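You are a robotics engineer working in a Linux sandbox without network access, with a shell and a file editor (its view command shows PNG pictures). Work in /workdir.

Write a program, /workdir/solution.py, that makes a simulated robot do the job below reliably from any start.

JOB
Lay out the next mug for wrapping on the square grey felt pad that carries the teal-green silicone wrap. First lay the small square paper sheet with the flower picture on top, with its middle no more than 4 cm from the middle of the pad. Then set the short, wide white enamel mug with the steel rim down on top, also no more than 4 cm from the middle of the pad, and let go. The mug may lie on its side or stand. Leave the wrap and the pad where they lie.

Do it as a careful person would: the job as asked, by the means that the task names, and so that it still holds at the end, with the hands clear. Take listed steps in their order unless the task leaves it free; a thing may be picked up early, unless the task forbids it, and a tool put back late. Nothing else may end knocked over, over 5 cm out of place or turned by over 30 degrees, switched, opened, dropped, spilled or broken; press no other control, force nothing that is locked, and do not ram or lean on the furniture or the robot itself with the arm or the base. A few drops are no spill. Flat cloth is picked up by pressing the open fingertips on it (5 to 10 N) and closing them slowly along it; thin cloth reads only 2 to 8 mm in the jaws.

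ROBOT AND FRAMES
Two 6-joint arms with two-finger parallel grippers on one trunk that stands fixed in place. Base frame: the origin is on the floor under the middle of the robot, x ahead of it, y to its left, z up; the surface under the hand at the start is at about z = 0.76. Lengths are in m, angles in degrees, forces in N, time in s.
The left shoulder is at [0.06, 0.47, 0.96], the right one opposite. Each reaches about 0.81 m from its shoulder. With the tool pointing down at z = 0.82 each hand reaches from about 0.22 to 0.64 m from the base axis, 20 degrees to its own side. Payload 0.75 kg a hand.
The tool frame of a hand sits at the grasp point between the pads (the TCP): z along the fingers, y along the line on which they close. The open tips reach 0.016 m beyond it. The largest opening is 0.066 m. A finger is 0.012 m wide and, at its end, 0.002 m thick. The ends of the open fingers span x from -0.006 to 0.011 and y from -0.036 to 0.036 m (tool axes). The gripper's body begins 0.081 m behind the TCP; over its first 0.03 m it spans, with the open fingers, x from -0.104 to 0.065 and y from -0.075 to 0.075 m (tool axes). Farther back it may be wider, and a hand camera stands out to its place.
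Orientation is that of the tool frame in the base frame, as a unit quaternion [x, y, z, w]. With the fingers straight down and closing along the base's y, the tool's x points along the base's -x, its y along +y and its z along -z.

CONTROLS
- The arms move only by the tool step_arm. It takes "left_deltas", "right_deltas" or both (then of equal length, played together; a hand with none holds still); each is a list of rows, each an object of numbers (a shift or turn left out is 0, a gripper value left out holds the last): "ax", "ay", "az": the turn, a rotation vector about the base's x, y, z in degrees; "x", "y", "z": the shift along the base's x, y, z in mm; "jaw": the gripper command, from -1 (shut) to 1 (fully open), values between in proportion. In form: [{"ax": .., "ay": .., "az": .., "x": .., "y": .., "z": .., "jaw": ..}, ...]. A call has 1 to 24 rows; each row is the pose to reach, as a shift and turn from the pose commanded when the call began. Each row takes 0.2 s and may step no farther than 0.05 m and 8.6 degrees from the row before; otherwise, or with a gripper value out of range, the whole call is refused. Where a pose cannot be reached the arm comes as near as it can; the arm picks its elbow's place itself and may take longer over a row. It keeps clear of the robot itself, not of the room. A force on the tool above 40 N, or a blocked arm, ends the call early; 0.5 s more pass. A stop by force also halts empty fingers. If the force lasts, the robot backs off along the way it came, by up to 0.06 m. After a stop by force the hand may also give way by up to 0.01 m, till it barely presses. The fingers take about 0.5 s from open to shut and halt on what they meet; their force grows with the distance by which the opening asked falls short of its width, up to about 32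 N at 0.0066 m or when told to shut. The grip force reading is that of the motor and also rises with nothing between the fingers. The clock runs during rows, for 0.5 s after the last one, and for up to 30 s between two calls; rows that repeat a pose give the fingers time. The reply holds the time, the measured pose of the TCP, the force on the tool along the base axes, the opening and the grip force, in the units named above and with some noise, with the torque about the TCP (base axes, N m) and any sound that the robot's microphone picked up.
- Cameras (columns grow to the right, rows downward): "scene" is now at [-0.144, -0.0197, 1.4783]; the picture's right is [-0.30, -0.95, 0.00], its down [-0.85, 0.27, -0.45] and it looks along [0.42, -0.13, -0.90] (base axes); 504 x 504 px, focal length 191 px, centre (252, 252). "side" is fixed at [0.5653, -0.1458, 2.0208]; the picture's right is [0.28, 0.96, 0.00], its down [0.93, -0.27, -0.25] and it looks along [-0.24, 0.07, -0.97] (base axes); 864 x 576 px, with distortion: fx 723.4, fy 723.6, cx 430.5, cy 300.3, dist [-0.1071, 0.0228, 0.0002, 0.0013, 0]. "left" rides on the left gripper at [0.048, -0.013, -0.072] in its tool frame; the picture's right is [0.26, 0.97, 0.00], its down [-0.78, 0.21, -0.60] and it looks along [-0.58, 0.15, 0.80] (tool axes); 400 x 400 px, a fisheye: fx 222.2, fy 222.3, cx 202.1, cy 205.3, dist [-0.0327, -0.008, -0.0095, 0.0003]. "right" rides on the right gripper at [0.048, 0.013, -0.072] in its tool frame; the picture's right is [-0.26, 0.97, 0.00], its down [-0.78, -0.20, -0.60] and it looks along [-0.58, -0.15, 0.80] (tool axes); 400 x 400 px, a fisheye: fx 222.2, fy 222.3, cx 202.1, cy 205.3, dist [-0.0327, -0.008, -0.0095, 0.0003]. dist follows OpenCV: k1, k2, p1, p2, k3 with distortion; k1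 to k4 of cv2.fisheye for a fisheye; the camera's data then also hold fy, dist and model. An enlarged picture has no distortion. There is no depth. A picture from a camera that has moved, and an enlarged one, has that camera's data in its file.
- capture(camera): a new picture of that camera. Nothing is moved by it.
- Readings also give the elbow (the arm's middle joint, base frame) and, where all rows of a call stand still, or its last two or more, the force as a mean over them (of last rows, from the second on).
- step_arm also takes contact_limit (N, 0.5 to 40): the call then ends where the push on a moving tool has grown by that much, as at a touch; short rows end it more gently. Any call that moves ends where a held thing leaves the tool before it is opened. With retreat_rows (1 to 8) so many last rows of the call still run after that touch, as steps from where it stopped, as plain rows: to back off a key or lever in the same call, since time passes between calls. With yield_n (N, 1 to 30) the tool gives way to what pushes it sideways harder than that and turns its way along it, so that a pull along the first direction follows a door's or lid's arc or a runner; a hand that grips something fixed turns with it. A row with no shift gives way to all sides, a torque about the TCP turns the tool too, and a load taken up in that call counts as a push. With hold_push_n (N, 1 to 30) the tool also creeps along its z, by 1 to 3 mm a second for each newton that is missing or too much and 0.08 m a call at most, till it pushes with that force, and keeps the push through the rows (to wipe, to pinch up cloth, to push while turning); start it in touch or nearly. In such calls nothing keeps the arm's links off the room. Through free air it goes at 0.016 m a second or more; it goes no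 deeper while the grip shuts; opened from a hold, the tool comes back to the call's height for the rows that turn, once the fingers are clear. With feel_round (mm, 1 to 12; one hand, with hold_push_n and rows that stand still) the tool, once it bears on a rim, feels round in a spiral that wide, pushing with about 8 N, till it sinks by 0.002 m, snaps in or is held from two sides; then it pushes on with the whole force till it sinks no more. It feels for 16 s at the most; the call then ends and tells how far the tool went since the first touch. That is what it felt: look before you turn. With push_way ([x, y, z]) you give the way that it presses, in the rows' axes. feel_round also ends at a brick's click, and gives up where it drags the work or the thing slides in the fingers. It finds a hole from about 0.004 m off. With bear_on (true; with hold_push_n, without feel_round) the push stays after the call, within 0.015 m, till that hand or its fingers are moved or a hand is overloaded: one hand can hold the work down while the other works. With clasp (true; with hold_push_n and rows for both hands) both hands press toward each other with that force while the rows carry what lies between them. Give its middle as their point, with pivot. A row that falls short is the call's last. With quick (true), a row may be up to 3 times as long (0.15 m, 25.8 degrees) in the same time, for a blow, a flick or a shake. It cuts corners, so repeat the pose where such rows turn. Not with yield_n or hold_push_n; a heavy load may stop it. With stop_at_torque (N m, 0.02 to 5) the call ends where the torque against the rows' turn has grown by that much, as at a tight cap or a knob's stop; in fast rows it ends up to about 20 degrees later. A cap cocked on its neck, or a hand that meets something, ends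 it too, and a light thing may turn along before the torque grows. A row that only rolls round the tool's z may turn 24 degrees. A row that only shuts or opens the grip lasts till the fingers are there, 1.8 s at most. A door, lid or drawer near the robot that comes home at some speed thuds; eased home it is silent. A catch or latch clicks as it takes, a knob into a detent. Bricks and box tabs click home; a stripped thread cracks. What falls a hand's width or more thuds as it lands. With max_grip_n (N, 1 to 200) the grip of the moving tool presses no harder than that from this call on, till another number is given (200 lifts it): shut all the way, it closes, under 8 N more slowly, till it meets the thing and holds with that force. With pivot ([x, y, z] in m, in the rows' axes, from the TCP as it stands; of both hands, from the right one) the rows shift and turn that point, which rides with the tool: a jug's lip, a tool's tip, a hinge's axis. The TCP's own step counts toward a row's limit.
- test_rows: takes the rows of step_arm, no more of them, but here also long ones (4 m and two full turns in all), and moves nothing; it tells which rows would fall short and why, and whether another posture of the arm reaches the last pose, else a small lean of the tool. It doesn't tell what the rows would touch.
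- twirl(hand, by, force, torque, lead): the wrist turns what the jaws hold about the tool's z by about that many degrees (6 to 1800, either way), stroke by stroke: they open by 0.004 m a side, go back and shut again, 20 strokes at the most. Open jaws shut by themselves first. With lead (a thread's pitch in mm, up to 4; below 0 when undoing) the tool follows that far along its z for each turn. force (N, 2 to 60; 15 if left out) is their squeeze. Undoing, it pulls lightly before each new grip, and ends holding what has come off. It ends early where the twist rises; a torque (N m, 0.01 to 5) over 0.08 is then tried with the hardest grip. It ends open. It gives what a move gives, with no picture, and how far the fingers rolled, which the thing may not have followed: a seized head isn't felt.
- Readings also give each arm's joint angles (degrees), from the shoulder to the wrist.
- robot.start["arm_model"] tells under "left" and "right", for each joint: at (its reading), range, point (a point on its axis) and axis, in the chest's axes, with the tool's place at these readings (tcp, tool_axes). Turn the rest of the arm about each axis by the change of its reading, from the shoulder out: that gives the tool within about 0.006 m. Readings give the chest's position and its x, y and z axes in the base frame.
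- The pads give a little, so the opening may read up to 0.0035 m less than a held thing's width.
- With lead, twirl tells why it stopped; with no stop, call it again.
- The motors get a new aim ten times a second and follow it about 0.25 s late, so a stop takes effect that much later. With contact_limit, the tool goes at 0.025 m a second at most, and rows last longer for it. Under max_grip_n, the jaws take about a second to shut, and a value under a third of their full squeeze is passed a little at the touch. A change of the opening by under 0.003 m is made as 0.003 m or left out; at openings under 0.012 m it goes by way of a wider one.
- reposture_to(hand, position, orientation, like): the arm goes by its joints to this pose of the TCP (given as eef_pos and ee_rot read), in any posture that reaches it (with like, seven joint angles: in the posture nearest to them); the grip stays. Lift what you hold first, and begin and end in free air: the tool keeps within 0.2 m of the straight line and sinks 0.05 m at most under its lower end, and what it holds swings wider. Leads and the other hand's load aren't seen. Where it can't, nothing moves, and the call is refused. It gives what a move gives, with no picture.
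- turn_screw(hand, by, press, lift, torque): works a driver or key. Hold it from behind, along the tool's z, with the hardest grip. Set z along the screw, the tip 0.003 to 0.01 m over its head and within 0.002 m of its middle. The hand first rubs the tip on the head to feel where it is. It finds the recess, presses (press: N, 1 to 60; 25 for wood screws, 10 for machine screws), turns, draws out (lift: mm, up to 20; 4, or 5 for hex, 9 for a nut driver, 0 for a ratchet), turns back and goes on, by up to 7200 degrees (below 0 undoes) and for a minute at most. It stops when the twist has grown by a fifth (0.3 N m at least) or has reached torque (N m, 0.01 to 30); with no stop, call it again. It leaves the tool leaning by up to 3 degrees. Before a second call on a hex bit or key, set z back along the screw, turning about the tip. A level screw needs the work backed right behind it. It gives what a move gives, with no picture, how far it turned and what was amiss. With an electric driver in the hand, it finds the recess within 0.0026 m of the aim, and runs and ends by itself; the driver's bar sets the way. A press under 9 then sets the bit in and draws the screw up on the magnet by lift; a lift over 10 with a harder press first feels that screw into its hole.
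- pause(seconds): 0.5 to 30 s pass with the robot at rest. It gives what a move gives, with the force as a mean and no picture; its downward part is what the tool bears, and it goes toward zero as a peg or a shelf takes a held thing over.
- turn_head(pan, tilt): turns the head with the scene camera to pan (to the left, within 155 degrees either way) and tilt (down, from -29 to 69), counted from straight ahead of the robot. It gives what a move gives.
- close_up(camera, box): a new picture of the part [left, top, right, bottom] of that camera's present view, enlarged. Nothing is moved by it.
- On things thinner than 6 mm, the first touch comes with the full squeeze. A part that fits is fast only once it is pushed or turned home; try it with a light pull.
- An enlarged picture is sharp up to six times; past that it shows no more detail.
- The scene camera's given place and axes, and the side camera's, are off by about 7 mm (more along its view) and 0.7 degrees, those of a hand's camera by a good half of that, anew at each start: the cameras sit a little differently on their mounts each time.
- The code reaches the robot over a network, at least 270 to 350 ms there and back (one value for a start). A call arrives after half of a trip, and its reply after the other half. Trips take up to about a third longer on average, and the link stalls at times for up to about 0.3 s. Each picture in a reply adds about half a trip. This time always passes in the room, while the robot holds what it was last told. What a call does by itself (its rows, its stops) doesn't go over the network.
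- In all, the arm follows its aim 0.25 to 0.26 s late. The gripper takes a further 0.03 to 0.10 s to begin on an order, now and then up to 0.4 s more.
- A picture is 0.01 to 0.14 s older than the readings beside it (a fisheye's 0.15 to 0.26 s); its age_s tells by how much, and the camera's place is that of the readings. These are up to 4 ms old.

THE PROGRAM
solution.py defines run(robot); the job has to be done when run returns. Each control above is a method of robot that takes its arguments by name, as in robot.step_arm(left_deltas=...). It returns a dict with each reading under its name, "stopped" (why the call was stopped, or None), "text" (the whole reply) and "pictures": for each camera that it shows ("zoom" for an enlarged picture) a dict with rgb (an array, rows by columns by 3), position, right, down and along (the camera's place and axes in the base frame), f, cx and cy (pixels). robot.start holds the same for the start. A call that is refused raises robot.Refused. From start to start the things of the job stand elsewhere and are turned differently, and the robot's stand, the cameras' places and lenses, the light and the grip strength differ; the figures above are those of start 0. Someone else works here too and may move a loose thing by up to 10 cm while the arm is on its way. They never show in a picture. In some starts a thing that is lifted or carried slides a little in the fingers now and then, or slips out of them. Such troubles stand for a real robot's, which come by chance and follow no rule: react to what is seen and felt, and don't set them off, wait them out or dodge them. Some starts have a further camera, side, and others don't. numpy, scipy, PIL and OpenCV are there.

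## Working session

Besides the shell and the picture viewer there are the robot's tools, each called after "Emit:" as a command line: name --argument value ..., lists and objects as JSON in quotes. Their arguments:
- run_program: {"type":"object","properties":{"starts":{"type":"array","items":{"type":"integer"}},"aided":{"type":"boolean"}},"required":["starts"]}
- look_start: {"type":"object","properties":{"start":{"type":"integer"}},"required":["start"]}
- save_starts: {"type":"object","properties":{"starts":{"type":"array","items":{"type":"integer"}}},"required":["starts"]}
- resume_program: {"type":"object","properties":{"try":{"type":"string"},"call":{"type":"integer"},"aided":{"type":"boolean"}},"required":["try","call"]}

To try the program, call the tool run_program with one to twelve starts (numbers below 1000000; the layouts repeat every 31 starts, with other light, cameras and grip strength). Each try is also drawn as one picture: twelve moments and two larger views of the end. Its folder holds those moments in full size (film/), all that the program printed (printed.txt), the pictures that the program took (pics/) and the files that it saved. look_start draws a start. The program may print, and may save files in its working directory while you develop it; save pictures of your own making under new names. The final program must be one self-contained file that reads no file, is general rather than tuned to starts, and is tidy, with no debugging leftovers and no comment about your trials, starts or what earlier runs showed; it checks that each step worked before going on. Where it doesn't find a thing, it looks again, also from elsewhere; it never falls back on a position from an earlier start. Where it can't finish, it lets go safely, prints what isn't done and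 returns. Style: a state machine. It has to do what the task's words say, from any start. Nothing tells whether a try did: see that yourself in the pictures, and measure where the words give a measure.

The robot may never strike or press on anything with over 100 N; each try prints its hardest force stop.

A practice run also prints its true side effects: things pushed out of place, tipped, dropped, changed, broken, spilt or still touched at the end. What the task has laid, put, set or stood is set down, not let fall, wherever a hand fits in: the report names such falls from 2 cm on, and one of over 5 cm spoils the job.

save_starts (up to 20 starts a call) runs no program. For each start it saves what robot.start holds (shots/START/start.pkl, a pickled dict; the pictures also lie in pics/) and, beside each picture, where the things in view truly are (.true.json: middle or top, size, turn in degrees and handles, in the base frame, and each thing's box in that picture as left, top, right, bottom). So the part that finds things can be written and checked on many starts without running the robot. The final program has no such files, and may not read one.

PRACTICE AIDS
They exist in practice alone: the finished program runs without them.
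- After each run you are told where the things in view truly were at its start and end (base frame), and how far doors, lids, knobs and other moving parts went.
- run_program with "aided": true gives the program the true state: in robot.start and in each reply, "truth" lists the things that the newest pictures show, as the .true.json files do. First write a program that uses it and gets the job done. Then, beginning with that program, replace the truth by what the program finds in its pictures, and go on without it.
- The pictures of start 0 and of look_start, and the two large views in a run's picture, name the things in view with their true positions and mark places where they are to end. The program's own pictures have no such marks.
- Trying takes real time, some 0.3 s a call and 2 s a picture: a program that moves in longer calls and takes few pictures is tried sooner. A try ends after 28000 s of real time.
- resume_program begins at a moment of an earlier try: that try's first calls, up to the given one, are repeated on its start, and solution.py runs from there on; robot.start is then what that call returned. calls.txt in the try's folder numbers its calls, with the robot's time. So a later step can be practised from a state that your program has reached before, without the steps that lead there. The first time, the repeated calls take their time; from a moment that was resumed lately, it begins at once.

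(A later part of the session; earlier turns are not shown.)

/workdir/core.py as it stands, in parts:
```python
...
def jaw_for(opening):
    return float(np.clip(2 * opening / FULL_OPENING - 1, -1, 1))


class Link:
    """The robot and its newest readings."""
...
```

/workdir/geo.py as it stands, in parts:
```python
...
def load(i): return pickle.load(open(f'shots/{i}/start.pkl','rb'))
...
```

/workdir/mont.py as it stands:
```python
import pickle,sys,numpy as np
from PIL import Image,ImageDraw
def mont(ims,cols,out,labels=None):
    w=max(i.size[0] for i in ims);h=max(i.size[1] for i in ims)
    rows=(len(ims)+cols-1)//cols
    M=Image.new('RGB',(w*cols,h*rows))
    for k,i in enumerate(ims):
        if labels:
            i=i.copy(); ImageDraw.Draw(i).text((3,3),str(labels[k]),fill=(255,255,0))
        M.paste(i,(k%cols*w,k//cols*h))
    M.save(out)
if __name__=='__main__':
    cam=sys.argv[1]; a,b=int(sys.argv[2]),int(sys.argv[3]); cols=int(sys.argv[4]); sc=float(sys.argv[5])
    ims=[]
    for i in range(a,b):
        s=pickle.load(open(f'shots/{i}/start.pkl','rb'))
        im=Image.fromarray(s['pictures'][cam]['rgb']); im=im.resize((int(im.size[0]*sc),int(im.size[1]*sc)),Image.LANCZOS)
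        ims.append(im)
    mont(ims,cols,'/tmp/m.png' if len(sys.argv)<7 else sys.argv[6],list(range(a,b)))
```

```bash
cd /workdir && for r in 003_start0 004_start0 005_start0 006_start0 006_start31 006_start62 006_start93 006_start124 006_start155 007_start0 007_start31 007_start62 007_start93; do echo "== $r"; head -c 900 runs/$r/printed.txt; echo; done; ls runs/012_start10 runs/012_start10/film
```

```text
== 003_start0
<class 'list'> ['coaster transfer sheet', 'pressing pad', 'enamel mug', 'teal silicone wrap', 'teal silicone wrap hook bar', 'teal silicone wrap hasp', 'teal silicone wrap latch bar', 'tumbler lid', 'butcher paper sheet', 'button guard', 'basket release button']
go t 2.4 p [0.3988, 0.2091, 0.889] rv [-0.6 -0.3 -0.1] F [2.3, -1.7, 6.6] T [0.29, 0.29, -0.02] op 0.066 0.1 stop None
go t 3.4 p [0.4, 0.2104, 0.881] rv [-0.3 -0.1 -0.1] F [2.0, -1.9, 5.7] T [0.23, 0.37, 0.05] op 0.066 0.0 stop None
go t 5.5 p [0.401, 0.2109, 0.8005] rv [0.3 0.1 0.5] F [3.0, -2.8, 6.4] T [0.19, 0.33, 0.05] op 0.066 0.2 stop None
go t 6.6 p [0.3993, 0.2101, 0.7987] rv [0.1 0.2 0. ] F [4.2, -3.0, 5.2] T [0.33, 0.33, -0.04] op 0.066 0.1 stop None
touch t 10.3 p [0.4007, 0.2087, 0.7785] rv [-0.5 -0.3 -0.2] F [1.2, -1.9, 0.6] T [-0.37, -0.35, -0.04] op 0.066 0.1 stop stopped in row 8 (left hand): the force on the too
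== 004_start0
go t 2.5 p [0.3503, -0.4182, 1.0007] rv [0.2 1.  0.2] F [14.9, 3.6, 2.9] T [-0.14, 0.28, -0.02] op 0.066 0.0 stop None
go t 4.8 p [0.395, 0.2068, 0.8102] rv [-2.   0.  10.8] F [2.5, -2.0, 5.0] T [0.25, 0.29, -0.01] op 0.066 0.0 stop None
go t 5.8 p [0.395, 0.2086, 0.8] rv [-1.7  0.3 11. ] F [1.7, -0.6, 6.0] T [0.26, 0.32, -0.01] op 0.066 0.0 stop None
touch t 7.5 p [0.3941, 0.2099, 0.7894] rv [-1.5  0.7 11.2] F [-4.8, 3.5, -3.0] T [-0.21, -0.37, 0.03] op 0.066 0.1 stop stopped in row 4 (left hand): the force on the tool changed by as much as was asked; the commanded pose now lies on the row's line, as far along as the tool got
push t 9.6 p [0.3968, 0.2076, 0.7811] rv [-2.1  0.  11.2] F [-2.3, 2.5, 5.7] T [0.29, 0.32, -0.05] op 0.066 0.0 stop None
pinch0.058 t 12.4 p [0.3991, 0.2051, 0.7786] rv [-2.6 -0.8 11.1] F [-8.0, 6.1, 14.4] T [0.32, 0.08, 0.06] op 0.0584 0.6 stop None
   SHEET [0.4
== 005_start0
go t 2.9 p [0.3492, -0.4993, 1.0201] rv [0.7 0.8 0.3] F [1.0, 1.2, -6.3] T [-0.12, -0.3, -0.03] op 0.066 0.0 stop None
go t 6.0 p [0.3473, 0.499, 1.0202] rv [-0.8  1.   0.1] F [0.0, 0.2, -6.2] T [0.07, -0.1, 0.04] op 0.066 0.0 stop None
go t 12.4 p [0.3964, 0.2157, 0.9154] rv [ 0.5 -0.7 -0.2] F [-11.4, 8.2, 0.8] T [0.23, 0.39, 0.03] op 0.066 0.2 stop None
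go t 13.6 p [0.404, 0.206, 0.856] rv [-0.1 -0.9  0. ] F [2.0, -2.2, 5.9] T [0.3, 0.28, -0.07] op 0.066 0.1 stop None
{'position': array([0.3534, 0.1942, 0.9269]), 'right': array([-0.2572,  0.9663, -0.0065]), 'down': array([0.7663, 0.208 , 0.608 ]), 'along': array([ 0.5889,  0.1514, -0.794 ]), 'f': 235.5, 'cx': 166.9, 'cy': 325.2, 'age_s': 0.262}
go t 16.1 p [0.4005, 0.2098, 0.81] rv [-0.3  0.   0.1] F [2.7, -3.1, 6.2] T [0.27, 0.25, -0.02] op 0.066 0.0 stop None
{'position': array([0.3512, 0.1981, 0.8823]), 'right': array([-0.2578,  0.9
== 006_start0
EXP a 0 {'u': 0, 'v': 0, 'yaw': 0, 'w0': 0.02, 'w1': 0, 'f': 5}
go t 2.5 p [0.3506, -0.4181, 1.0007] rv [0.5 0.9 0.1] F [15.0, 3.6, 2.9] T [-0.14, 0.29, -0.01] op 0.066 0.0 stop None
model [0.3861244  0.21313306] 2.231216084779683
go t 6.0 p [0.3988, 0.2091, 0.8401] rv [-0.6 -0.3  0. ] F [2.3, -1.9, 5.2] T [0.26, 0.29, 0.0] op 0.066 0.0 stop None
mount [ 0.00223455 -0.00180395 -0.00583855] 0.20898761189855009
measure q 0.988 tip [-0.0038  0.0006  0.0618] rv [ 1.66 -0.86 -8.93] roll 1.72
to t 8.4 p [0.4031, 0.21, 0.8035] rv [-2.1  0.2 10.6] F [3.0, -3.0, 6.5] T [0.26, 0.32, -0.1] op 0.066 0.1 stop None
measure q 0.993 tip [-0.0001  0.0003  0.0251] rv [-0.07 -0.79  1.37] roll -0.08
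to t 10.6 p [0.4007, 0.2112, 0.7851] rv [-2.   1.4 11.8] F [-3.1, 1.7, 5.5] T [0.28, 0.32, -0.06] op 0.0204 0.1 stop None
measure q 0.993 tip [-0.0029  0.0016  0.0069] rv [-0.2   0.22  2.65] roll -0.19
to t 13.0
== 006_start31
EXP a 1 {'u': -0.035, 'v': -0.035, 'yaw': -45, 'w0': 0.018, 'w1': 0, 'f': 5}
go t 2.3 p [0.3524, -0.4179, 1.0008] rv [0.3 0.6 0.2] F [13.0, 2.6, 1.8] T [-0.02, -0.33, -0.02] op 0.0661 0.0 stop None
model [0.39459839 0.21467449] 2.936338407672731
go t 5.3 p [0.3996, 0.2084, 0.8403] rv [-0.5 -0.5 -0.2] F [2.2, -3.2, 5.5] T [0.3, 0.27, 0.01] op 0.0661 0.1 stop None
mount [-0.00309677 -0.00050054 -0.0003039 ] 0.5146087582653252
measure q 0.991 tip [-0.0025  0.0006  0.0609] rv [ 1.66 -1.27 -7.89] roll 1.74
to t 8.3 p [0.3671, 0.1752, 0.8004] rv [ -1.7   1.9 -33.6] F [-6.2, 5.8, 5.2] T [0.3, 0.31, -0.02] op 0.0661 0.1 stop None
measure q 0.992 tip [-0.0345 -0.0306  0.0207] rv [  0.51   1.09 -41.12] roll 0.09
to t 11.0 p [0.3681, 0.1681, 0.789] rv [ -2.4   0.9 -35.1] F [-5.0, 4.3, 4.7] T [0.36, 0.28, -0.01] op 0.0177 0.0 stop None
measure q 0.995 tip [-0.0337 -0.0374  0.0094] rv [-6.000e-01  3.
== 006_start62
EXP a 2 {'u': -0.035, 'v': -0.035, 'yaw': 45, 'w0': 0.018, 'w1': 0, 'f': 5}
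go t 2.4 p [0.3516, -0.4181, 1.0006] rv [0.3 0.3 0. ] F [13.5, 3.6, 1.0] T [-0.04, -0.29, 0.01] op 0.0659 0.1 stop None
model [0.39980802 0.22044567] 3.6364670270166313
go t 5.2 p [0.3996, 0.2085, 0.8404] rv [-0.6 -0.5  0.2] F [1.4, -3.2, 5.7] T [0.25, 0.26, -0.02] op 0.0659 0.1 stop None
mount [ 0.00128819  0.00097694 -0.00163221] 0.2892494235430547
measure q 0.988 tip [-0.0036 -0.0005  0.0621] rv [ 1.48 -1.49 -6.95] roll 1.57
to t 8.8 p [0.3705, 0.1777, 0.8022] rv [-2.1 -0.5 55.7] F [3.8, -2.5, 5.6] T [0.24, 0.33, 0.03] op 0.0659 0.0 stop None
measure q 0.984 tip [-0.0313 -0.0336  0.0243] rv [-1.78 -1.94 48.11] roll -2.35
to t 11.3 p [0.3658, 0.176, 0.7825] rv [ 0.   1.8 56.2] F [-11.9, 9.5, 2.4] T [-0.2, -0.34, -0.02] op 0.0178 0.0 stop None
measure q 0.985 tip [-0.0363 -0.0353  0.0049] rv [ 0.12  0.53 48.66] 
== 006_start93
EXP a 3 {'u': 0, 'v': 0.047, 'yaw': 0, 'w0': 0.024, 'w1': 0, 'f': 5}
go t 2.1 p [0.3524, -0.4165, 1.0015] rv [0.3 0.6 0.2] F [13.4, 3.1, 2.9] T [-0.07, -0.16, -0.02] op 0.0659 0.1 stop None
model [0.41281926 0.21282304] 3.1273205619443316
go t 5.0 p [0.4003, 0.2078, 0.84] rv [-0.7 -0.6 -0.2] F [2.7, -2.6, 5.7] T [0.29, 0.24, -0.04] op 0.0659 0.1 stop None
mount [-0.00155817  0.00097064  0.00438368] 0.15563573114641827
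measure q 0.992 tip [-0.0025 -0.0004  0.0612] rv [ 1.83 -1.83 -7.79] roll 1.95
to t 7.3 p [0.4002, 0.2555, 0.8052] rv [-2.3  1.1 10.3] F [3.4, -2.2, 6.9] T [0.23, 0.29, -0.07] op 0.0659 0.0 stop None
measure q 0.994 tip [-0.0036  0.0458  0.0284] rv [0.34 0.61 2.67] roll 0.36
to t 9.8 p [0.4008, 0.2584, 0.7842] rv [-2.9  0.3 11.2] F [3.7, -2.9, 6.2] T [0.26, 0.36, -0.07] op 0.0239 0.0 stop None
measure q 0.995 tip [-0.0032  0.0484  0.0079] rv [-0.19 -0.47  3.57] roll -0.21
t
== 006_start124
EXP a 4 {'u': -0.042, 'v': 0, 'yaw': 0, 'w0': 0.018, 'w1': 0, 'f': 5}
go t 2.3 p [0.3541, -0.4186, 1.0] rv [0.2 0.3 0. ] F [12.8, 2.8, 1.4] T [-0.04, -0.35, -0.05] op 0.0659 0.1 stop None
model [0.38626194 0.21418897] 2.9366528951486615
go t 5.4 p [0.3996, 0.2097, 0.8398] rv [-0.6 -0.6  0.2] F [2.5, -2.2, 6.3] T [0.27, 0.29, -0.04] op 0.0659 0.1 stop None
mount [-0.00093782 -0.00030343  0.00056197] 0.3660971725101092
measure q 0.988 tip [-0.0033  0.0014  0.0617] rv [ 1.37 -1.68 -7.52] roll 1.47
to t 7.7 p [0.3629, 0.2092, 0.8022] rv [-2.   1.  10.3] F [2.8, -1.6, 5.5] T [0.27, 0.3, -0.1] op 0.0659 0.0 stop None
measure q 0.987 tip [-0.0395  0.0008  0.0241] rv [-0.43 -0.21  2.43] roll -0.44
to t 10.2 p [0.3579, 0.2064, 0.7856] rv [-1.3  1.6 11.1] F [-1.4, 2.6, 5.7] T [0.28, 0.35, -0.06] op 0.0176 0.1 stop None
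measure q 0.978 tip [-0.0459 -0.0017  0.0086] rv [-0.5   0.65  2.9 ] roll -0.48
== 006_start155
EXP a 5 {'u': 0, 'v': 0, 'yaw': 0, 'w0': 0.05, 'w1': 0.014, 'f': 7}
go t 2.1 p [0.3503, -0.4171, 1.0002] rv [0.3 1.1 0. ] F [13.5, 2.1, 3.9] T [-0.13, 0.29, 0.0] op 0.066 0.1 stop None
model [0.39885192 0.19551652] 3.1582962164833814
go t 5.0 p [0.3954, 0.2098, 0.8271] rv [0.3 0.7 0.3] F [12.0, -11.1, -3.9] T [0.22, 0.3, 0.01] op 0.066 0.0 stop None
mount [ 0.00265712  0.00191173 -0.00126295] 0.576488637132968
measure q 0.993 tip [-0.0077  0.0016  0.0487] rv [ 2.76 -0.82 -7.02] roll 2.8
to t 7.3 p [0.4068, 0.2084, 0.818] rv [-3.4 -0.1  9.6] F [1.0, -1.4, 5.6] T [0.32, 0.3, -0.08] op 0.066 0.2 stop None
measure q 0.993 tip [ 0.0032 -0.0014  0.0393] rv [-1.23 -2.02  2.04] roll -1.26
to t 9.9 p [0.4019, 0.2122, 0.7837] rv [-1.8  2.2 11.2] F [-9.6, 5.2, 5.0] T [0.23, 0.26, -0.01] op 0.05 0.1 stop None
measure q 0.994 tip [-0.0023  0.0029  0.0057] rv [-0.22  0.51  3.57] roll -0.2
to t 12.2 p 
== 007_start0

== 007_start31

== 007_start62

== 007_start93

runs/012_start10:
calls.txt
film
film.png
log.txt
pics
printed.txt
r004.pkl
r005.pkl
r006.pkl
r007.pkl
r008.pkl
r009.pkl
r011.pkl
r012.pkl
r014.pkl
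r016.pkl
r019.pkl
r024.pkl
r025.pkl
r026.pkl
r028.pkl
r029.pkl
r031.pkl
r033.pkl
r036.pkl
r040.pkl
r046.pkl
r047.pkl
r048.pkl
r049.pkl
r050.pkl
r052.pkl
r053.pkl
r055.pkl
r057.pkl
r060.pkl
r066.pkl
r067.pkl
r068.pkl
r070.pkl
r071.pkl
r073.pkl
r075.pkl
r078.pkl
r082.pkl
r086.pkl
r087.pkl
r088.pkl
r090.pkl
r091.pkl
r093.pkl
r095.pkl
r098.pkl
r102.pkl
r106.pkl
r107.pkl
r108.pkl
r110.pkl
r111.pkl
r113.pkl
r115.pkl
r118.pkl
r122.pkl
r126.pkl
r127.pkl
r128.pkl
r130.pkl
r131.pkl
r133.pkl
r135.pkl
r139.pkl
r140.pkl
r141.pkl
r143.pkl
r144.pkl
r146.pkl
r148.pkl
r151.pkl
r155.pkl
r156.pkl
solution.py

runs/012_start10/film:
00_0s.png
01_14s.png
02_28s.png
03_46s.png
04_72s.png
05_84s.png
06_111s.png
07_126s.png
08_150s.png
09_179s.png
10_204s.png
11_236s.png
```

```bash
cd /workdir && for r in 003_start0 004_start0 006_start0 006_start31 006_start62 006_start93 006_start124 006_start155; do echo "== $r"; grep -E "EXP|pinch|lift|SHEET|side|spoil" runs/$r/printed.txt | cut -c1-230 | tail -n 9; done; for r in 007_start0 007_start31 007_start62 007_start93; do echo "== $r"; ls runs/$r; done
```

```text
== 003_start0
pinch t 22.6 p [0.4055, 0.2057, 0.778] rv [-1.1 -1.4  0. ] F [-0.8, 1.9, 12.6] T [0.13, 0.06, -0.05] op 0.0016 32.2 stop None
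lift t 26.5 p [0.3968, 0.2123, 0.8325] rv [0.8 1.3 0.1] F [-1.1, 1.1, -9.4] T [-0.2, -0.36, -0.02] op 0.0016 32.0 stop None
== 004_start0
pinch0.03 t 21.1 p [0.3997, 0.2062, 0.7783] rv [-2.5 -0.7 10.9] F [-1.4, 1.4, 11.4] T [0.36, 0.42, 0.03] op 0.0288 0.5 stop None
   SHEET [0.403, 0.194, 0.761] [[0.449, 0.247, 0.762], [0.456, 0.148, 0.761], [0.357, 0.141, 0.761], [0.35, 0.24, 0.762]] 0.762 1.0
pinch0.02 t 24.1 p [0.4, 0.2065, 0.7782] rv [-2.4 -0.7 10.8] F [-3.1, 4.2, 12.1] T [0.13, 0.16, -0.02] op 0.0196 0.7 stop None
   SHEET [0.404, 0.19, 0.761] [[0.45, 0.243, 0.762], [0.457, 0.143, 0.761], [0.357, 0.136, 0.762], [0.35, 0.236, 0.762]] 0.762 1.0
pinch0.013 t 27.1 p [0.4001, 0.2064, 0.7781] rv [-2.5 -0.8 11.1] F [1.4, 1.6, 12.0] T [0.23, 0.32, 0.04] op 0.0116 1.0 stop None
   SHEET [0.404, 0.186, 0.762] [[0.45, 0.239, 0.761], [0.457, 0.141, 0.76], [0.358, 0.132, 0.761], [0.351, 0.232, 0.761]] 0.766 1.0
lift t 30.4 p [0.392, 0.2112, 0.7855] rv [-0.7  1.3 11. ] F [0.7, -0.3, -8.8] T [-0.26, -0.43, 0.0] op 0.0112 0.0 stop None
   SHEET [0.397, 0.191, 0.761] [[0.443, 0.244, 0.762], [0.451, 0.145, 0.761], [0.351, 0.137, 0.762], [0.343, 0.236, 0.762]] 0.762 1.0
   SHEET [0.397, 0.191, 0.761] [[0.443, 0.244, 0.762], [0.451, 0.145, 0.761], [0.351, 0.137, 0.762], [0.343, 0.236, 0.762]] 0.762 1.0
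== 006_start0
EXP a 0 {'u': 0, 'v': 0, 'yaw': 0, 'w0': 0.02, 'w1': 0, 'f': 5}
SHEET half [0.405, 0.201, 0.761] [0.763, 0.761, 0.762, 0.762] 0.763 1.0
SHEET shut [0.406, 0.197, 0.761] [0.763, 0.761, 0.761, 0.762] 0.763 1.0
lift t 25.4 p [0.3994, 0.2141, 0.8147] rv [-0.2  2.9 11.7] F [-1.3, 1.8, -8.9] T [-0.27, -0.32, 0.04] op 0.0 24.7 stop None
SHEET lift [0.398, 0.203, 0.761] [0.763, 0.761, 0.761, 0.762] 0.763 1.0
SHEET end [0.398, 0.203, 0.761] [0.763, 0.761, 0.761, 0.762] 0.763 1.0
== 006_start31
EXP a 1 {'u': -0.035, 'v': -0.035, 'yaw': -45, 'w0': 0.018, 'w1': 0, 'f': 5}
SHEET half [0.4, 0.202, 0.761] [0.762, 0.761, 0.76, 0.762] 0.762 1.0
SHEET shut [0.4, 0.202, 0.761] [0.762, 0.762, 0.76, 0.762] 0.762 1.0
lift t 27.2 p [0.3641, 0.1713, 0.8155] rv [ -0.8   2.6 -34.7] F [-1.1, 1.8, -9.4] T [-0.35, -0.29, 0.08] op 0.0 26.2 stop None
SHEET lift [0.395, 0.206, 0.761] [0.762, 0.761, 0.763, 0.762] 0.763 1.0
SHEET end [0.395, 0.206, 0.761] [0.762, 0.761, 0.763, 0.762] 0.763 1.0
== 006_start62
EXP a 2 {'u': -0.035, 'v': -0.035, 'yaw': 45, 'w0': 0.018, 'w1': 0, 'f': 5}
SHEET half [0.399, 0.21, 0.762] [0.761, 0.76, 0.762, 0.764] 0.764 1.0
SHEET shut [0.399, 0.211, 0.761] [0.762, 0.761, 0.76, 0.76] 0.762 1.0
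lift t 25.3 p [0.3663, 0.1777, 0.8156] rv [ 2.3  1.9 56.3] F [-1.2, 1.6, -9.5] T [-0.3, -0.29, 0.04] op 0.0 26.3 stop None
SHEET lift [0.395, 0.215, 0.761] [0.762, 0.763, 0.768, 0.763] 0.768 1.0
SHEET end [0.395, 0.215, 0.761] [0.762, 0.763, 0.768, 0.763] 0.768 1.0
== 006_start93
EXP a 3 {'u': 0, 'v': 0.047, 'yaw': 0, 'w0': 0.024, 'w1': 0, 'f': 5}
SHEET half [0.402, 0.213, 0.761] [0.762, 0.761, 0.761, 0.761] 0.762 1.0
SHEET shut [0.404, 0.21, 0.762] [0.764, 0.766, 0.765, 0.76] 0.766 1.0
lift t 25.2 p [0.3942, 0.2621, 0.8169] rv [-1.3  2.9 11. ] F [-1.2, 1.2, -10.1] T [-0.27, -0.33, 0.06] op 0.0 25.8 stop None
SHEET lift [0.399, 0.215, 0.761] [0.763, 0.761, 0.76, 0.76] 0.764 1.0
SHEET end [0.399, 0.215, 0.761] [0.763, 0.761, 0.76, 0.76] 0.764 1.0
== 006_start124
EXP a 4 {'u': -0.042, 'v': 0, 'yaw': 0, 'w0': 0.018, 'w1': 0, 'f': 5}
SHEET half [0.403, 0.209, 0.768] [0.775, 0.779, 0.767, 0.764] 0.779 1.0
SHEET shut [0.403, 0.209, 0.769] [0.778, 0.784, 0.768, 0.763] 0.784 1.0
lift t 25.2 p [0.3567, 0.2098, 0.8169] rv [ 0.6  2.3 11. ] F [-1.6, 1.4, -9.7] T [-0.33, -0.26, 0.03] op 0.0 26.1 stop None
SHEET lift [0.397, 0.211, 0.762] [0.762, 0.762, 0.77, 0.77] 0.77 1.0
SHEET end [0.397, 0.211, 0.762] [0.762, 0.762, 0.77, 0.77] 0.77 1.0
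== 006_start155
EXP a 5 {'u': 0, 'v': 0, 'yaw': 0, 'w0': 0.05, 'w1': 0.014, 'f': 7}
SHEET half [0.405, 0.198, 0.761] [0.762, 0.761, 0.762, 0.762] 0.762 1.0
SHEET shut [0.406, 0.189, 0.761] [0.762, 0.761, 0.762, 0.762] 0.762 1.0
lift t 24.2 p [0.4007, 0.2133, 0.8146] rv [-0.2  3.2 11.1] F [-0.3, 1.5, -10.6] T [-0.26, -0.31, 0.0] op 0.0128 0.1 stop None
SHEET lift [0.399, 0.193, 0.761] [0.762, 0.761, 0.762, 0.762] 0.762 1.0
SHEET end [0.399, 0.193, 0.761] [0.762, 0.761, 0.762, 0.762] 0.762 1.0
== 007_start0
calls.txt
film
film.png
log.txt
pics
printed.txt
solution.py
x01_zscene.pkl
x01_zscene.png
x02_left.pkl
x02_left.png
x03_left.pkl
x03_left.png
x04_left.pkl
x04_left.png
x05_left.pkl
x05_left.png
x06_left.pkl
x06_left.png
x07_left_0half.pkl
x07_left_0half.png
x08_zscene_0half.pkl
x08_zscene_0half.png
x09_left_0shut.pkl
x09_left_0shut.png
x10_zscene_0shut.pkl
x10_zscene_0shut.png
x11_left_0lift.pkl
x11_left_0lift.png
x12_zscene_0lift.pkl
x12_zscene_0lift.png
x13_left_0end.pkl
x13_left_0end.png
x14_zscene_0end.pkl
x14_zscene_0end.png
== 007_start31
calls.txt
film
film.png
log.txt
pics
printed.txt
solution.py
x01_zscene.pkl
x01_zscene.png
x02_left.pkl
x02_left.png
x03_left.pkl
x03_left.png
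x04_left.pkl
x04_left.png
x05_left.pkl
x05_left.png
x06_left.pkl
x06_left.png
x07_left_0half.pkl
x07_left_0half.png
x08_zscene_0half.pkl
x08_zscene_0half.png
x09_left_0shut.pkl
x09_left_0shut.png
x10_zscene_0shut.pkl
x10_zscene_0shut.png
x11_left_0lift.pkl
x11_left_0lift.png
x12_zscene_0lift.pkl
x12_zscene_0lift.png
x13_left_0end.pkl
x13_left_0end.png
x14_zscene_0end.pkl
x14_zscene_0end.png
x15_left.pkl
x15_left.png
x16_left.pkl
x16_left.png
x17_left.pkl
x17_left.png
x18_left.pkl
x18_left.png
x19_left_1half.pkl
x19_left_1half.png
x20_zscene_1half.pkl
x20_zscene_1half.png
x21_left_1shut.pkl
x21_left_1shut.png
x22_zscene_1shut.pkl
x22_zscene_1shut.png
x23_left_1lift.pkl
x23_left_1lift.png
x24_zscene_1lift.pkl
x24_zscene_1lift.png
x25_left_1end.pkl
x25_left_1end.png
x26_zscene_1end.pkl
x26_zscene_1end.png
x27_left.pkl
x27_left.png
x28_left.pkl
x28_left.png
x29_left.pkl
x29_left.png
x30_left.pkl
x30_left.png
x31_left_2half.pkl
x31_left_2half.png
x32_zscene_2half.pkl
x32_zscene_2half.png
x33_left_2shut.pkl
x33_left_2shut.png
x34_zscene_2shut.pkl
x34_zscene_2shut.png
x35_left_2lift.pkl
x35_left_2lift.png
x36_zscene_2lift.pkl
x36_zscene_2lift.png
x37_left_2end.pkl
x37_left_2end.png
x38_zscene_2end.pkl
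x38_zscene_2end.png
== 007_start62
calls.txt
film
film.png
log.txt
pics
printed.txt
solution.py
x01_zscene.pkl
x01_zscene.png
x02_left.pkl
x02_left.png
x03_left.pkl
x03_left.png
x04_left.pkl
x04_left.png
x05_left.pkl
x05_left.png
x06_left.pkl
x06_left.png
x07_left_0half.pkl
x07_left_0half.png
x08_zscene_0half.pkl
x08_zscene_0half.png
x09_left_0shut.pkl
x09_left_0shut.png
x10_zscene_0shut.pkl
x10_zscene_0shut.png
x11_left_0lift.pkl
x11_left_0lift.png
x12_zscene_0lift.pkl
x12_zscene_0lift.png
x13_left_0end.pkl
x13_left_0end.png
x14_zscene_0end.pkl
x14_zscene_0end.png
x15_left.pkl
x15_left.png
x16_left.pkl
x16_left.png
x17_left.pkl
x17_left.png
x18_left.pkl
x18_left.png
x19_left_1half.pkl
x19_left_1half.png
x20_zscene_1half.pkl
x20_zscene_1half.png
x21_left_1shut.pkl
x21_left_1shut.png
x22_zscene_1shut.pkl
x22_zscene_1shut.png
x23_left_1lift.pkl
x23_left_1lift.png
x24_zscene_1lift.pkl
x24_zscene_1lift.png
x25_left_1end.pkl
x25_left_1end.png
x26_zscene_1end.pkl
x26_zscene_1end.png
== 007_start93
calls.txt
film
film.png
log.txt
pics
printed.txt
solution.py
x01_zscene.pkl
x01_zscene.png
x02_left.pkl
x02_left.png
x03_left.pkl
x03_left.png
x04_left.pkl
x04_left.png
x05_left.pkl
x05_left.png
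x06_left.pkl
x06_left.png
x07_left_0half.pkl
x07_left_0half.png
x08_zscene_0half.pkl
x08_zscene_0half.png
x09_left_0shut.pkl
x09_left_0shut.png
x10_zscene_0shut.pkl
x10_zscene_0shut.png
x11_left_0lift.pkl
x11_left_0lift.png
x12_zscene_0lift.pkl
x12_zscene_0lift.png
x13_left_0end.pkl
x13_left_0end.png
x14_zscene_0end.pkl
x14_zscene_0end.png
```

```bash
cd /workdir && sed -n 1,75p runs/012_start10/log.txt | cut -c1-250; python - <<'E'
import pickle
s,T=pickle.load(open('/workdir/runs/012_start10/r019.pkl','rb'))
print(T['coaster transfer sheet'])
E
```

```text
  1 t3.1 left n12 {'x': -9.1, 'y': 401.2, 'z': 24.5, 'ax': -0.6, 'ay': -0.3, 'az': 0.1, 'jaw': 1.0}  -> [0.3225, 0.5169, 1.016] F [-4.3, -1.7, -8.8] op 0.0659 0.1  
  2 t5.9 right n10 {'x': -75.2, 'y': -329.0, 'z': 41.2, 'ax': 0.5, 'ay': -0.5, 'az': -0.2, 'jaw': 1.0}  -> [0.3277, -0.5164, 1.0165] F [9.9, -1.5, -1.1] op 0.0659 0.1  
  4 t7.3 capture scene S [0.45, 0.21, 0.761] [1, 0, 1, 1] 1.0 M [0.455, -0.368, 0.799] -100.0 0 P [0.403, -0.042, 0.766]
  5 t7.3 close_up scene S [0.45, 0.21, 0.761] [1, 0, 1, 1] 1.0 M [0.455, -0.368, 0.799] -100.0 0 P [0.403, -0.042, 0.766]
* find_pad -> ([0.392, -0.036, 0.776], 16.5000) 0.3s 
  6 t7.3 close_up scene S [0.45, 0.21, 0.761] [1, 0, 1, 1] 1.0 M [0.455, -0.368, 0.799] -100.0 0 P [0.403, -0.042, 0.766]
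* find_pad -> ([0.392, -0.036, 0.776], 16.5000) 0.6s 
  7 t7.3 close_up scene S [0.45, 0.21, 0.761] [1, 0, 1, 1] 1.0 M [0.455, -0.368, 0.799] -100.0 0 P [0.403, -0.042, 0.766]
* flower_spots -> ([0.4341, 0.2169, 0.765]) 0.1s 
  8 t7.3 close_up scene S [0.45, 0.21, 0.761] [1, 0, 1, 1] 1.0 M [0.455, -0.368, 0.799] -100.0 0 P [0.403, -0.042, 0.766]
* learn_sheet -> (([0.4402, 0.215, 0.761], 2.9044), <<run_path>.Print object at 0x) 0.5s 
* survey -> approach_sheet 14.4s 
  9 t7.3 capture left S [0.45, 0.21, 0.761] [1, 0, 1, 1] 1.0 M [0.455, -0.368, 0.799] -100.0 0 P [0.403, -0.042, 0.766]
* fingers_offset -> None 0.0s 
  10 t13.7 left n9 {'x': 83.9, 'y': -212.9, 'z': -171.0, 'ax': 1.2, 'az': 47.7, 'jaw': 1.0}  -> [0.4005, 0.3103, 0.8487] F [-11.7, 6.0, 2.9] op 0.0659 0.2  
  11 t13.7 capture left S [0.45, 0.21, 0.761] [1, 0, 1, 1] 1.0 M [0.455, -0.368, 0.799] -100.0 0 P [0.403, -0.042, 0.766]
* fingers_offset -> [-0.0019, -0.0028, -0.0041] 0.0s 
* sight_sheet -> None 1.6s tip [0.3895, 0.314, 0.8376] err [-0.0076, 0.0068, 0.0039] [0.2, 1.5, 1.4] corner -0.0003 lat -0.0395 roll -2.3
  12 t13.7 close_up scene S [0.45, 0.21, 0.761] [1, 0, 1, 1] 1.0 M [0.455, -0.368, 0.799] -100.0 0 P [0.403, -0.042, 0.766]
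* find -> ([0.4402, 0.215, 0.761], 3.0000) 0.2s 
* approach_sheet -> pinch_sheet 8.3s 
  13 t16.7 left n3 {'x': 2.7, 'y': -55.7, 'z': -51.6, 'ax': -2.4, 'ay': -3.0, 'az': -1.2}  -> [0.4054, 0.2568, 0.7972] F [-12.4, 7.4, 3.5] op 0.0659 0.1  
  14 t16.7 capture left S [0.45, 0.21, 0.761] [1, 0, 1, 1] 1.0 M [0.455, -0.368, 0.799] -100.0 0 P [0.403, -0.042, 0.766]
* fingers_offset -> [-0.0021, -0.0035, -0.0043] 0.0s 
* sight_sheet -> None 1.5s tip [0.393, 0.2594, 0.7836] err [-0.0098, 0.006, 0.0015] [0.6, 0.7, 1.6] corner 0.0389 lat -0.0013 roll 1.4
  15 t19.3 left n1 {'y': -1.5, 'z': -14.7, 'ax': -0.8, 'ay': 0.6, 'az': -0.2, 'jaw': -0.1}  -> [0.4068, 0.2532, 0.7835] F [-7.8, 5.3, 5.2] op 0.03 0.3  
  16 t19.3 capture left S [0.45, 0.21, 0.761] [1, 0, 1, 1] 1.0 M [0.455, -0.368, 0.799] -100.0 0 P [0.403, -0.042, 0.766]
* sight_sheet -> None 1.5s tip [0.3951, 0.2549, 0.77] err [-0.0092, 0.0053, 0.0015] [0.4, 0.5, 1.9] corner 0.0256 lat 0.0006 roll 2.2
  17 t21.6 left n3 {'x': -2.0, 'y': 2.8, 'z': -7.0, 'ax': 0.1, 'ay': 0.9, 'az': -0.8}  -> [0.4058, 0.2544, 0.7773] F [-7.4, 3.2, 4.4] op 0.03 0.1  
  18 t24.0 left n8 {} {'hold_push_n': 5} -> [0.4062, 0.2542, 0.7772] F [-10.9, 6.7, 10.4] op 0.0307 2.0  
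  19 t24.0 capture left S [0.45, 0.21, 0.761] [1, 0, 1, -1] 1.0 M [0.455, -0.368, 0.799] -100.0 0 P [0.403, -0.042, 0.766]
* sight_sheet -> None 1.9s tip [0.3936, 0.2559, 0.7636] err [-0.0099, 0.0055, 0.0014] [0.3, 0.6, 2.0] corner 0.0241 lat 0.0009 roll 1.8
  20 t27.9 left n7 {'jaw': -1.0} {'hold_push_n': 5} -> [0.4095, 0.2526, 0.7774] F [-1.8, 1.1, 0.6] op 0.0037 0.0 stopped in row 6 (left hand): the held thing left the tool; the commanded pose is now the measured one 
!! pinch_sheet stopped in row 6 (left hand): the held thing left the tool; the commanded pose is now the measured one
  21 t30.5 left n9 {'z': 176.2}  -> [0.4093, 0.2526, 0.9405] F [-1.4, 0.6, -10.2] op 0.0041 0.0  
* recover -> survey 10.8s 
  22 t31.5 left n1 {'z': 14.5}  -> [0.4108, 0.2519, 0.9557] F [-0.8, 1.4, -9.0] op 0.0041 0.0  
  23 t34.1 left n9 {'x': -86.3, 'y': 268.1, 'z': 59.3, 'ax': 1.6, 'ay': 0.2, 'az': -45.7, 'jaw': 1.0}  -> [0.3286, 0.5158, 1.0253] F [6.4, 1.2, -4.6] op 0.0659 0.1  
  24 t34.1 close_up scene S [0.476, 0.206, 0.761] [1, 1, 2, 2] 1.0 M [0.455, -0.368, 0.799] -100.0 0 P [0.403, -0.042, 0.766]
* find_pad -> ([0.392, -0.036, 0.776], 16.5000) 0.5s 
  25 t34.1 close_up scene S [0.476, 0.206, 0.761] [1, 1, 2, 2] 1.0 M [0.455, -0.368, 0.799] -100.0 0 P [0.403, -0.042, 0.766]
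* find -> ([0.4662, 0.211, 0.761], 13.0000) 0.2s 
* survey -> approach_sheet 11.9s 
  26 t34.1 capture left S [0.476, 0.206, 0.761] [1, 1, 2, 2] 1.0 M [0.455, -0.368, 0.799] -100.0 0 P [0.403, -0.042, 0.766]
* fingers_offset -> None 0.0s 
  27 t38.6 left n9 {'x': 89.1, 'y': -222.0, 'z': -179.3, 'ax': 3.6, 'ay': 0.5, 'az': 58.0, 'jaw': 1.0}  -> [0.4074, 0.3021, 0.8515] F [-11.4, 6.2, 3.0] op 0.0659 0.1  
  28 t38.6 capture left S [0.476, 0.206, 0.761] [1, 1, 2, 2] 1.0 M [0.455, -0.368, 0.799] -100.0 0 P [0.403, -0.042, 0.766]
* fingers_offset -> [-0.0012, -0.0023, -0.0041] 0.0s 
* sight_sheet -> None 1.3s tip [0.3965, 0.3064, 0.8399] err [-0.0083, 0.0076, 0.0035] [-0.2, 0.7, 1.2] corner -0.0060 lat -0.0440 roll -2.0
  29 t38.6 close_up scene S [0.476, 0.206, 0.761] [1, 1, 2, 2] 1.0 M [0.455, -0.368, 0.799] -100.0 0 P [0.403, -0.042, 0.766]
* find -> ([0.4662, 0.211, 0.761], 13.0000) 0.2s 
* approach_sheet -> pinch_sheet 6.5s 
  30 t41.5 left n3 {'x': 17.7, 'y': -62.5, 'z': -54.0, 'ax': -2.8, 'ay': -2.3, 'az': -1.1}  -> [0.4272, 0.2405, 0.7988] F [-12.7, 8.4, 4.3] op 0.0659 0.0  
  31 t41.5 capture left S [0.476, 0.206, 0.761] [1, 1, 2, 2] 1.0 M [0.455, -0.368, 0.799] -100.0 0 P [0.403, -0.042, 0.766]
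* fingers_offset -> [-0.0014, -0.0023, -0.0035] 0.0s 
* sight_sheet -> None 1.4s tip [0.4156, 0.2429, 0.7844] err [-0.0098, 0.0062, 0.0007] [0.1, -0.4, 1.5] corner 0.0439 lat -0.0002 roll 1.8
  32 t43.9 left n1 {'x': -0.7, 'y': 0.5, 'z': -15.5, 'ax': -0.8, 'ay': 0.9, 'az': -0.5, 'jaw': 0.1}  -> [0.4296, 0.2363, 0.7843] F [-6.9, 2.8, 4.3] op 0.0359 0.0  
  33 t43.9 capture left S [0.476, 0.206, 0.761] [1, 1, 2, 2] 1.0 M [0.455, -0.368, 0.799] -100.0 0 P [0.403, -0.042, 0.766]
* sight_sheet -> None 1.3s tip [0.4187, 0.2375, 0.7692] err [-0.009, 0.0053, -0.0001] [0.3, -0.3, 1.5] corner 0.0344 lat 0.0027 roll 2.4
  34 t46.4 left n4 {'x': -3.9, 'y': 5.6, 'z': -6.2, 'ax': 0.5, 'ay': 0.7, 'az': 0.1}  -> [0.4283, 0.2393, 0.7786] F [2.5, -1.8, 5.0] op 0.0359 0.0  
  35 t48.8 left n8 {} {'hold_push_n': 5} -> [0.4287, 0.2391, 0.7771] F [1.2, -2.7, 9.3] op 0.0359 0.0  
  36 t48.8 capture left S [0.476, 0.207, 0.761] [1, 1, 4, 1] 1.0 M [0.455, -0.368, 0.799] -100.0 0 P [0.403, -0.042, 0.766]
* sight_sheet -> None 1.8s tip [0.4171, 0.2403, 0.7627] err [-0.0096, 0.0051, 0.0007] [1.1, -0.2, 1.3] corner 0.0315 lat 0.0011 roll 1.3
  37 t56.9 left n7 {'jaw': -1.0} {'hold_push_n': 5} -> [0.4304, 0.2384, 0.7771] F [-5.3, 3.4, 10.7] op 0.0019 8.9  
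* pinch_sheet -> lift_sheet 55.8s 
  38 t58.7 left n5 {'z': 50.0}  -> [0.4199, 0.2449, 0.8035] F [-3.5, 0.9, -9.7] op 0.0015 8.8  
  39 t61.1 left n8 {'x': -4.7, 'y': 3.0, 'z': 104.9, 'ax': -11.8, 'ay': -18.1, 'az': 0.1}  -> [0.4234, 0.2427, 0.9132] F [14.3, -9.6, -0.7] op 0.0015 8.6  
  40 t61.1 close_up scene S [0.468, 0.216, 0.898] [133, 137, 158, 138] 0.98 M [0.455, -0.368, 0.799] -100.0 0 P [0.403, -0.042, 0.766]
* find -> None 0.1s 
* lift_sheet -> lay_sheet 19.6s 
  41 t64.4 left n10 {'x': -37.1, 'y': -196.1, 'z': -3.6}  -> [0.3859, 0.0516, 0.9182] F [-10.8, 16.0, -3.2] op 0.0015 8.4  
  42 t65.8 left n2 {'jaw': -0.6}  -> [0.3863, 0.0508, 0.9182] F [-5.9, 8.0, 0.9] op 0.0141 0.1  
  43 t67.0 left n2 {'z': 35.1}  -> [0.3859, 0.0515, 0.933] F [-1.1, 2.1, -8.9] op 0.0141 0.2  
* recover -> survey 2.4s 
  44 t67.9 left n1 {'z': 21.1}  -> [0.3868, 0.0506, 0.9534] F [-0.5, 1.4, -9.3] op 0.0141 0.0  
{'name': 'coaster transfer sheet', 'centre': [0.45, 0.21, 0.761], 'corners': [[0.503, 0.162, 0.761], [0.498, 0.262, 0.762], [0.398, 0.257, 0.76], [0.403, 0.157, 0.762]], 'top_z': 0.762, 'own_corners': [[0.498, 0.262, 0.762], [0.503, 0.162, 0.761], [0.403, 0.157, 0.762], [0.398, 0.257, 0.76]], 'lies_open': 1.0}
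```

```bash
cd /workdir && head -24 runs/012_start10/calls.txt | cut -c1-200; cat > x_close.py <<'E'

# ---- EXPERIMENT: closing in steps
import pickle
def run(robot):
    link=Link(robot); link.readings.setdefault('arm_model',None)
    def rep(tag,r):
        T={t['name']:t for t in r.get('truth') or []}
        s=T.get('coaster transfer sheet')
        print(tag,'t',r['t'],r['left_eef_pos'],r['left_ft_force'],r['left_opening'],r['left_finger_force'],r.get('stopped'), s and (s['centre'],s['own_corners'][3],s['top_z']))
    for w in (0.024,0.018,0.013,0.009,0.005,0.0):
        r=robot.step_arm(left_deltas=[{'jaw':jaw_for(w)}],hold_push_n=5); rep(f'w{w}',r)
        r=robot.close_up(camera='left',box=[130,130,290,290]); rep('   pic',r)
    r=robot.step_arm(left_deltas=[{'z':10.0*i} for i in range(1,6)]); rep('lift',r)
    r=robot.capture(camera='left'); rep('   pic',r)
E
cat core.py x_close.py > solution.py
```

```text
1 3.1 s step_arm
2 5.9 s step_arm
3 7.3 s turn_head
4 7.5 s capture
5 8.0 s close_up
6 8.7 s close_up
7 9.6 s close_up
8 10.2 s close_up
9 11.0 s capture
10 13.7 s step_arm
11 14.0 s capture
12 15.0 s close_up
13 16.7 s step_arm
14 17.0 s capture
15 19.3 s step_arm
16 19.6 s capture
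17 21.6 s step_arm
18 24.0 s step_arm
19 24.3 s capture
20 27.9 s step_arm
21 30.5 s step_arm
22 31.5 s step_arm
23 34.1 s step_arm
24 34.4 s close_up
```

Emit:
resume_program --try "012_start10" --call 19 --aided true

```text
start 10: the program crashed; ended at 26 s after 2 calls; force stops 0; side effects: transfer coaster is still touched; picture: runs/013_start10/film.png
truly, at the start (base frame, m): coaster transfer sheet middle [0.45, 0.21, 0.761], its own corners [[0.497, 0.262, 0.762], [0.503, 0.163, 0.761], [0.403, 0.157, 0.762], [0.397, 0.257, 0.762]], 100% lying open; pressing pad middle [0.403, -0.042, 0.766], turned -163.0 degrees; enamel mug middle [0.455, -0.368, 0.799], turned -100.0 degrees; teal silicone wrap hasp middle [0.298, -0.075, 0.786], turned to 124.0 degrees (shut 0.0, open -80.0); teal silicone wrap middle [0.403, -0.042, 0.774], its own corners [[0.484, 0.046, 0.778], [0.286, -0.017, 0.778], [0.322, -0.13, 0.778], [0.52, -0.067, 0.778]], 100% lying open; teal silicone wrap latch bar middle [0.297, -0.076, 0.776], turned -162.0 degrees; teal silicone wrap hook bar middle [0.512, -0.007, 0.776], turned -162.0 degrees; butcher paper sheet middle [0.64, -0.216, 0.76], its own corners [[0.622, -0.067, 0.76], [0.52, -0.306, 0.761], [0.659, -0.365, 0.761], [0.76, -0.126, 0.76]], 100% lying open; tumbler lid middle [0.642, 0.088, 0.768], turned -70.0 degrees; seam tape middle [0.775, -0.035, 0.806], turned -55.0 degrees; trivet middle [0.68, -0.47, 0.769], turned -85.0 degrees
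truly, at the end (base frame, m): coaster transfer sheet middle [0.449, 0.212, 0.761], its own corners [[0.495, 0.265, 0.762], [0.501, 0.165, 0.761], [0.402, 0.159, 0.762], [0.396, 0.259, 0.76]], 100% lying open; pressing pad middle [0.403, -0.042, 0.766], turned -163.0 degrees; enamel mug middle [0.455, -0.368, 0.799], turned -100.0 degrees; teal silicone wrap hook bar middle [0.512, -0.007, 0.776], turned -162.0 degrees; tumbler lid middle [0.642, 0.088, 0.768], turned -70.0 degrees; teal silicone wrap middle [0.403, -0.042, 0.774], its own corners [[0.484, 0.046, 0.778], [0.286, -0.017, 0.778], [0.322, -0.13, 0.778], [0.52, -0.067, 0.778]], 100% lying open; teal silicone wrap hasp middle [0.298, -0.075, 0.786], turned to 124.0 degrees (shut 0.0, open -80.0); teal silicone wrap latch bar middle [0.297, -0.076, 0.776], turned -162.0 degrees; coaster blank middle [0.63, -0.62, 0.762], turned -84.0 degrees; transfer sheet box middle [0.753, 0.491, 0.783], turned 43.0 degrees; tape dispenser middle [0.684, 0.588, 0.801], turned 43.0 degrees; trivet middle [0.68, -0.47, 0.769], turned -85.0 degrees; steel tumbler middle [0.789, 0.019, 0.802], turned -64.0 degrees
truly, parts that move: teal silicone wrap hasp turns from 0 (shut) to -80 (open) degrees: 124 at the start, 124 to 124 on the way, 124 at the end; tape drum turns from 0 (shut) to 360 (open) degrees: -0 at the start, -0 to -0 on the way, -0 at the end; basket release button slides from 0 (shut) to 5 (open) mm: -0 at the start, -0 to -0 on the way, -0 at the end; button guard slides from 0 (shut) to 22 (open) mm: 0 at the start, 0 to 0 on the way, 0 at the end
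w0.024 t 25.6 [0.4065, 0.2541, 0.7771] [-6.4, 4.1, 8.5] 0.0241 1.0 None ([0.448, 0.212, 0.761], [0.396, 0.259, 0.76], 0.762)
Traceback (most recent call last):
  File "solution.py", line 978, in run
    r=robot.close_up(camera='left',box=[130,130,290,290]); rep('   pic',r)
                                                           ~~~^^^^^^^^^^^^
  File "solution.py", line 975, in rep
    print(tag,'t',r['t'],r['left_eef_pos'],r['left_ft_force'],r['left_opening'],r['left_finger_force'],r.get('stopped'), s and (s['centre'],s['own_corners'][3],s['top_z']))
                  ~^^^^^
KeyError: 't'
```

```bash
cd /workdir && cat > x_close.py <<'E'

# ---- EXPERIMENT: closing in steps
def run(robot):
    R={}
    def rep(tag,r):
        R.update(r); r=R
        T={t['name']:t for t in r.get('truth') or []}
        s=T.get('coaster transfer sheet')
        print(tag,'t',r['t'],r['left_eef_pos'],r['left_ft_force'],r['left_opening'],r['left_finger_force'],r.get('stopped'), s and (s['centre'],s['own_corners'][3],s['top_z']))
    for w in (0.024,0.018,0.013,0.009,0.005,0.0):
        r=robot.step_arm(left_deltas=[{'jaw':jaw_for(w)}],hold_push_n=5); rep(f'w{w}',r)
        r=robot.close_up(camera='left',box=[130,130,290,290])
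    r=robot.step_arm(left_deltas=[{'z':10.0*i} for i in range(1,6)]); rep('lift',r)
    r=robot.capture(camera='left'); rep('   pic',r)
E
cat core.py x_close.py > solution.py
```

```text
(no output)
```

Emit:
resume_program --try "012_start10" --call 19 --aided true

```text
start 10: the program ran to its end; ended at 38 s after 14 calls; force stops 0; side effects: transfer coaster is still touched; picture: runs/014_start10/film.png
truly, at the start (base frame, m): coaster transfer sheet middle [0.45, 0.21, 0.761], its own corners [[0.497, 0.262, 0.762], [0.503, 0.163, 0.761], [0.403, 0.157, 0.762], [0.397, 0.257, 0.762]], 100% lying open; pressing pad middle [0.403, -0.042, 0.766], turned -163.0 degrees; enamel mug middle [0.455, -0.368, 0.799], turned -100.0 degrees; teal silicone wrap hasp middle [0.298, -0.075, 0.786], turned to 124.0 degrees (shut 0.0, open -80.0); teal silicone wrap middle [0.403, -0.042, 0.774], its own corners [[0.484, 0.046, 0.778], [0.286, -0.017, 0.778], [0.322, -0.13, 0.778], [0.52, -0.067, 0.778]], 100% lying open; teal silicone wrap latch bar middle [0.297, -0.076, 0.776], turned -162.0 degrees; teal silicone wrap hook bar middle [0.512, -0.007, 0.776], turned -162.0 degrees; butcher paper sheet middle [0.64, -0.216, 0.76], its own corners [[0.622, -0.067, 0.76], [0.52, -0.306, 0.761], [0.659, -0.365, 0.761], [0.76, -0.126, 0.76]], 100% lying open; tumbler lid middle [0.642, 0.088, 0.768], turned -70.0 degrees; seam tape middle [0.775, -0.035, 0.806], turned -55.0 degrees; trivet middle [0.68, -0.47, 0.769], turned -85.0 degrees
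truly, at the end (base frame, m): coaster transfer sheet middle [0.439, 0.225, 0.77], its own corners [[0.478, 0.283, 0.763], [0.495, 0.185, 0.76], [0.399, 0.167, 0.776], [0.398, 0.255, 0.789]], 99% lying open; pressing pad middle [0.403, -0.042, 0.766], turned -163.0 degrees; enamel mug middle [0.455, -0.368, 0.799], turned -100.0 degrees; teal silicone wrap hook bar middle [0.512, -0.007, 0.776], turned -162.0 degrees; tumbler lid middle [0.642, 0.088, 0.768], turned -70.0 degrees; teal silicone wrap middle [0.403, -0.042, 0.774], its own corners [[0.484, 0.046, 0.778], [0.286, -0.017, 0.778], [0.322, -0.13, 0.778], [0.52, -0.067, 0.778]], 100% lying open; teal silicone wrap hasp middle [0.298, -0.075, 0.786], turned to 124.0 degrees (shut 0.0, open -80.0); teal silicone wrap latch bar middle [0.297, -0.076, 0.776], turned -162.0 degrees; coaster blank middle [0.63, -0.62, 0.762], turned -84.0 degrees; transfer sheet box middle [0.753, 0.491, 0.783], turned 43.0 degrees; trivet middle [0.68, -0.47, 0.769], turned -85.0 degrees; tape dispenser middle [0.684, 0.588, 0.801], turned 43.0 degrees
truly, parts that move: teal silicone wrap hasp turns from 0 (shut) to -80 (open) degrees: 124 at the start, 124 to 124 on the way, 124 at the end
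w0.024 t 25.6 [0.4064, 0.2542, 0.7769] [-7.1, 3.2, 11.2] 0.0241 0.8 None ([0.448, 0.212, 0.761], [0.396, 0.259, 0.76], 0.762)
w0.018 t 27.2 [0.4076, 0.2536, 0.7772] [-6.3, 3.7, 9.0] 0.0181 0.0 None ([0.448, 0.213, 0.761], [0.4, 0.255, 0.76], 0.766)
w0.013 t 29.4 [0.4089, 0.2526, 0.7773] [-6.2, 3.8, 9.6] 0.0126 0.0 None ([0.451, 0.211, 0.761], [0.408, 0.25, 0.76], 0.766)
w0.009 t 31.3 [0.4093, 0.2523, 0.7774] [-5.5, 2.7, 11.1] 0.0092 0.0 None ([0.451, 0.212, 0.761], [0.407, 0.251, 0.76], 0.766)
w0.005 t 33.6 [0.41, 0.2521, 0.7771] [2.1, -0.5, 10.4] 0.0044 0.1 None ([0.454, 0.217, 0.762], [0.407, 0.25, 0.76], 0.768)
w0.0 t 35.2 [0.4102, 0.252, 0.7772] [0.6, -1.2, 11.5] 0.0011 29.2 None ([0.452, 0.217, 0.763], [0.408, 0.249, 0.76], 0.776)
lift t 37.4 [0.4005, 0.2578, 0.8061] [-2.8, 1.6, -8.6] 0.0011 29.0 None ([0.439, 0.225, 0.77], [0.398, 0.255, 0.789], 0.795)
   pic t 37.4 [0.4005, 0.2578, 0.8061] [-2.8, 1.6, -8.6] 0.0011 29.0 None ([0.439, 0.225, 0.77], [0.398, 0.255, 0.789], 0.795)
```

```bash
cd /workdir && ls runs/014_start10/pics | tail -12; python - <<'E'
import glob
from PIL import Image
from mont import mont
fs=sorted(glob.glob('runs/014_start10/pics/*.png'))[-7:]
mont([Image.open(f).convert('RGB').resize((400,400),Image.LANCZOS) for f in fs],4,'/tmp/m.png',[f[-16:] for f in fs])
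E
```

```text
029_zoom.json
029_zoom.png
032_zoom.json
032_zoom.png
034_zoom.json
034_zoom.png
036_zoom.json
036_zoom.png
039_zoom.json
039_zoom.png
041_left.json
041_left.png
```

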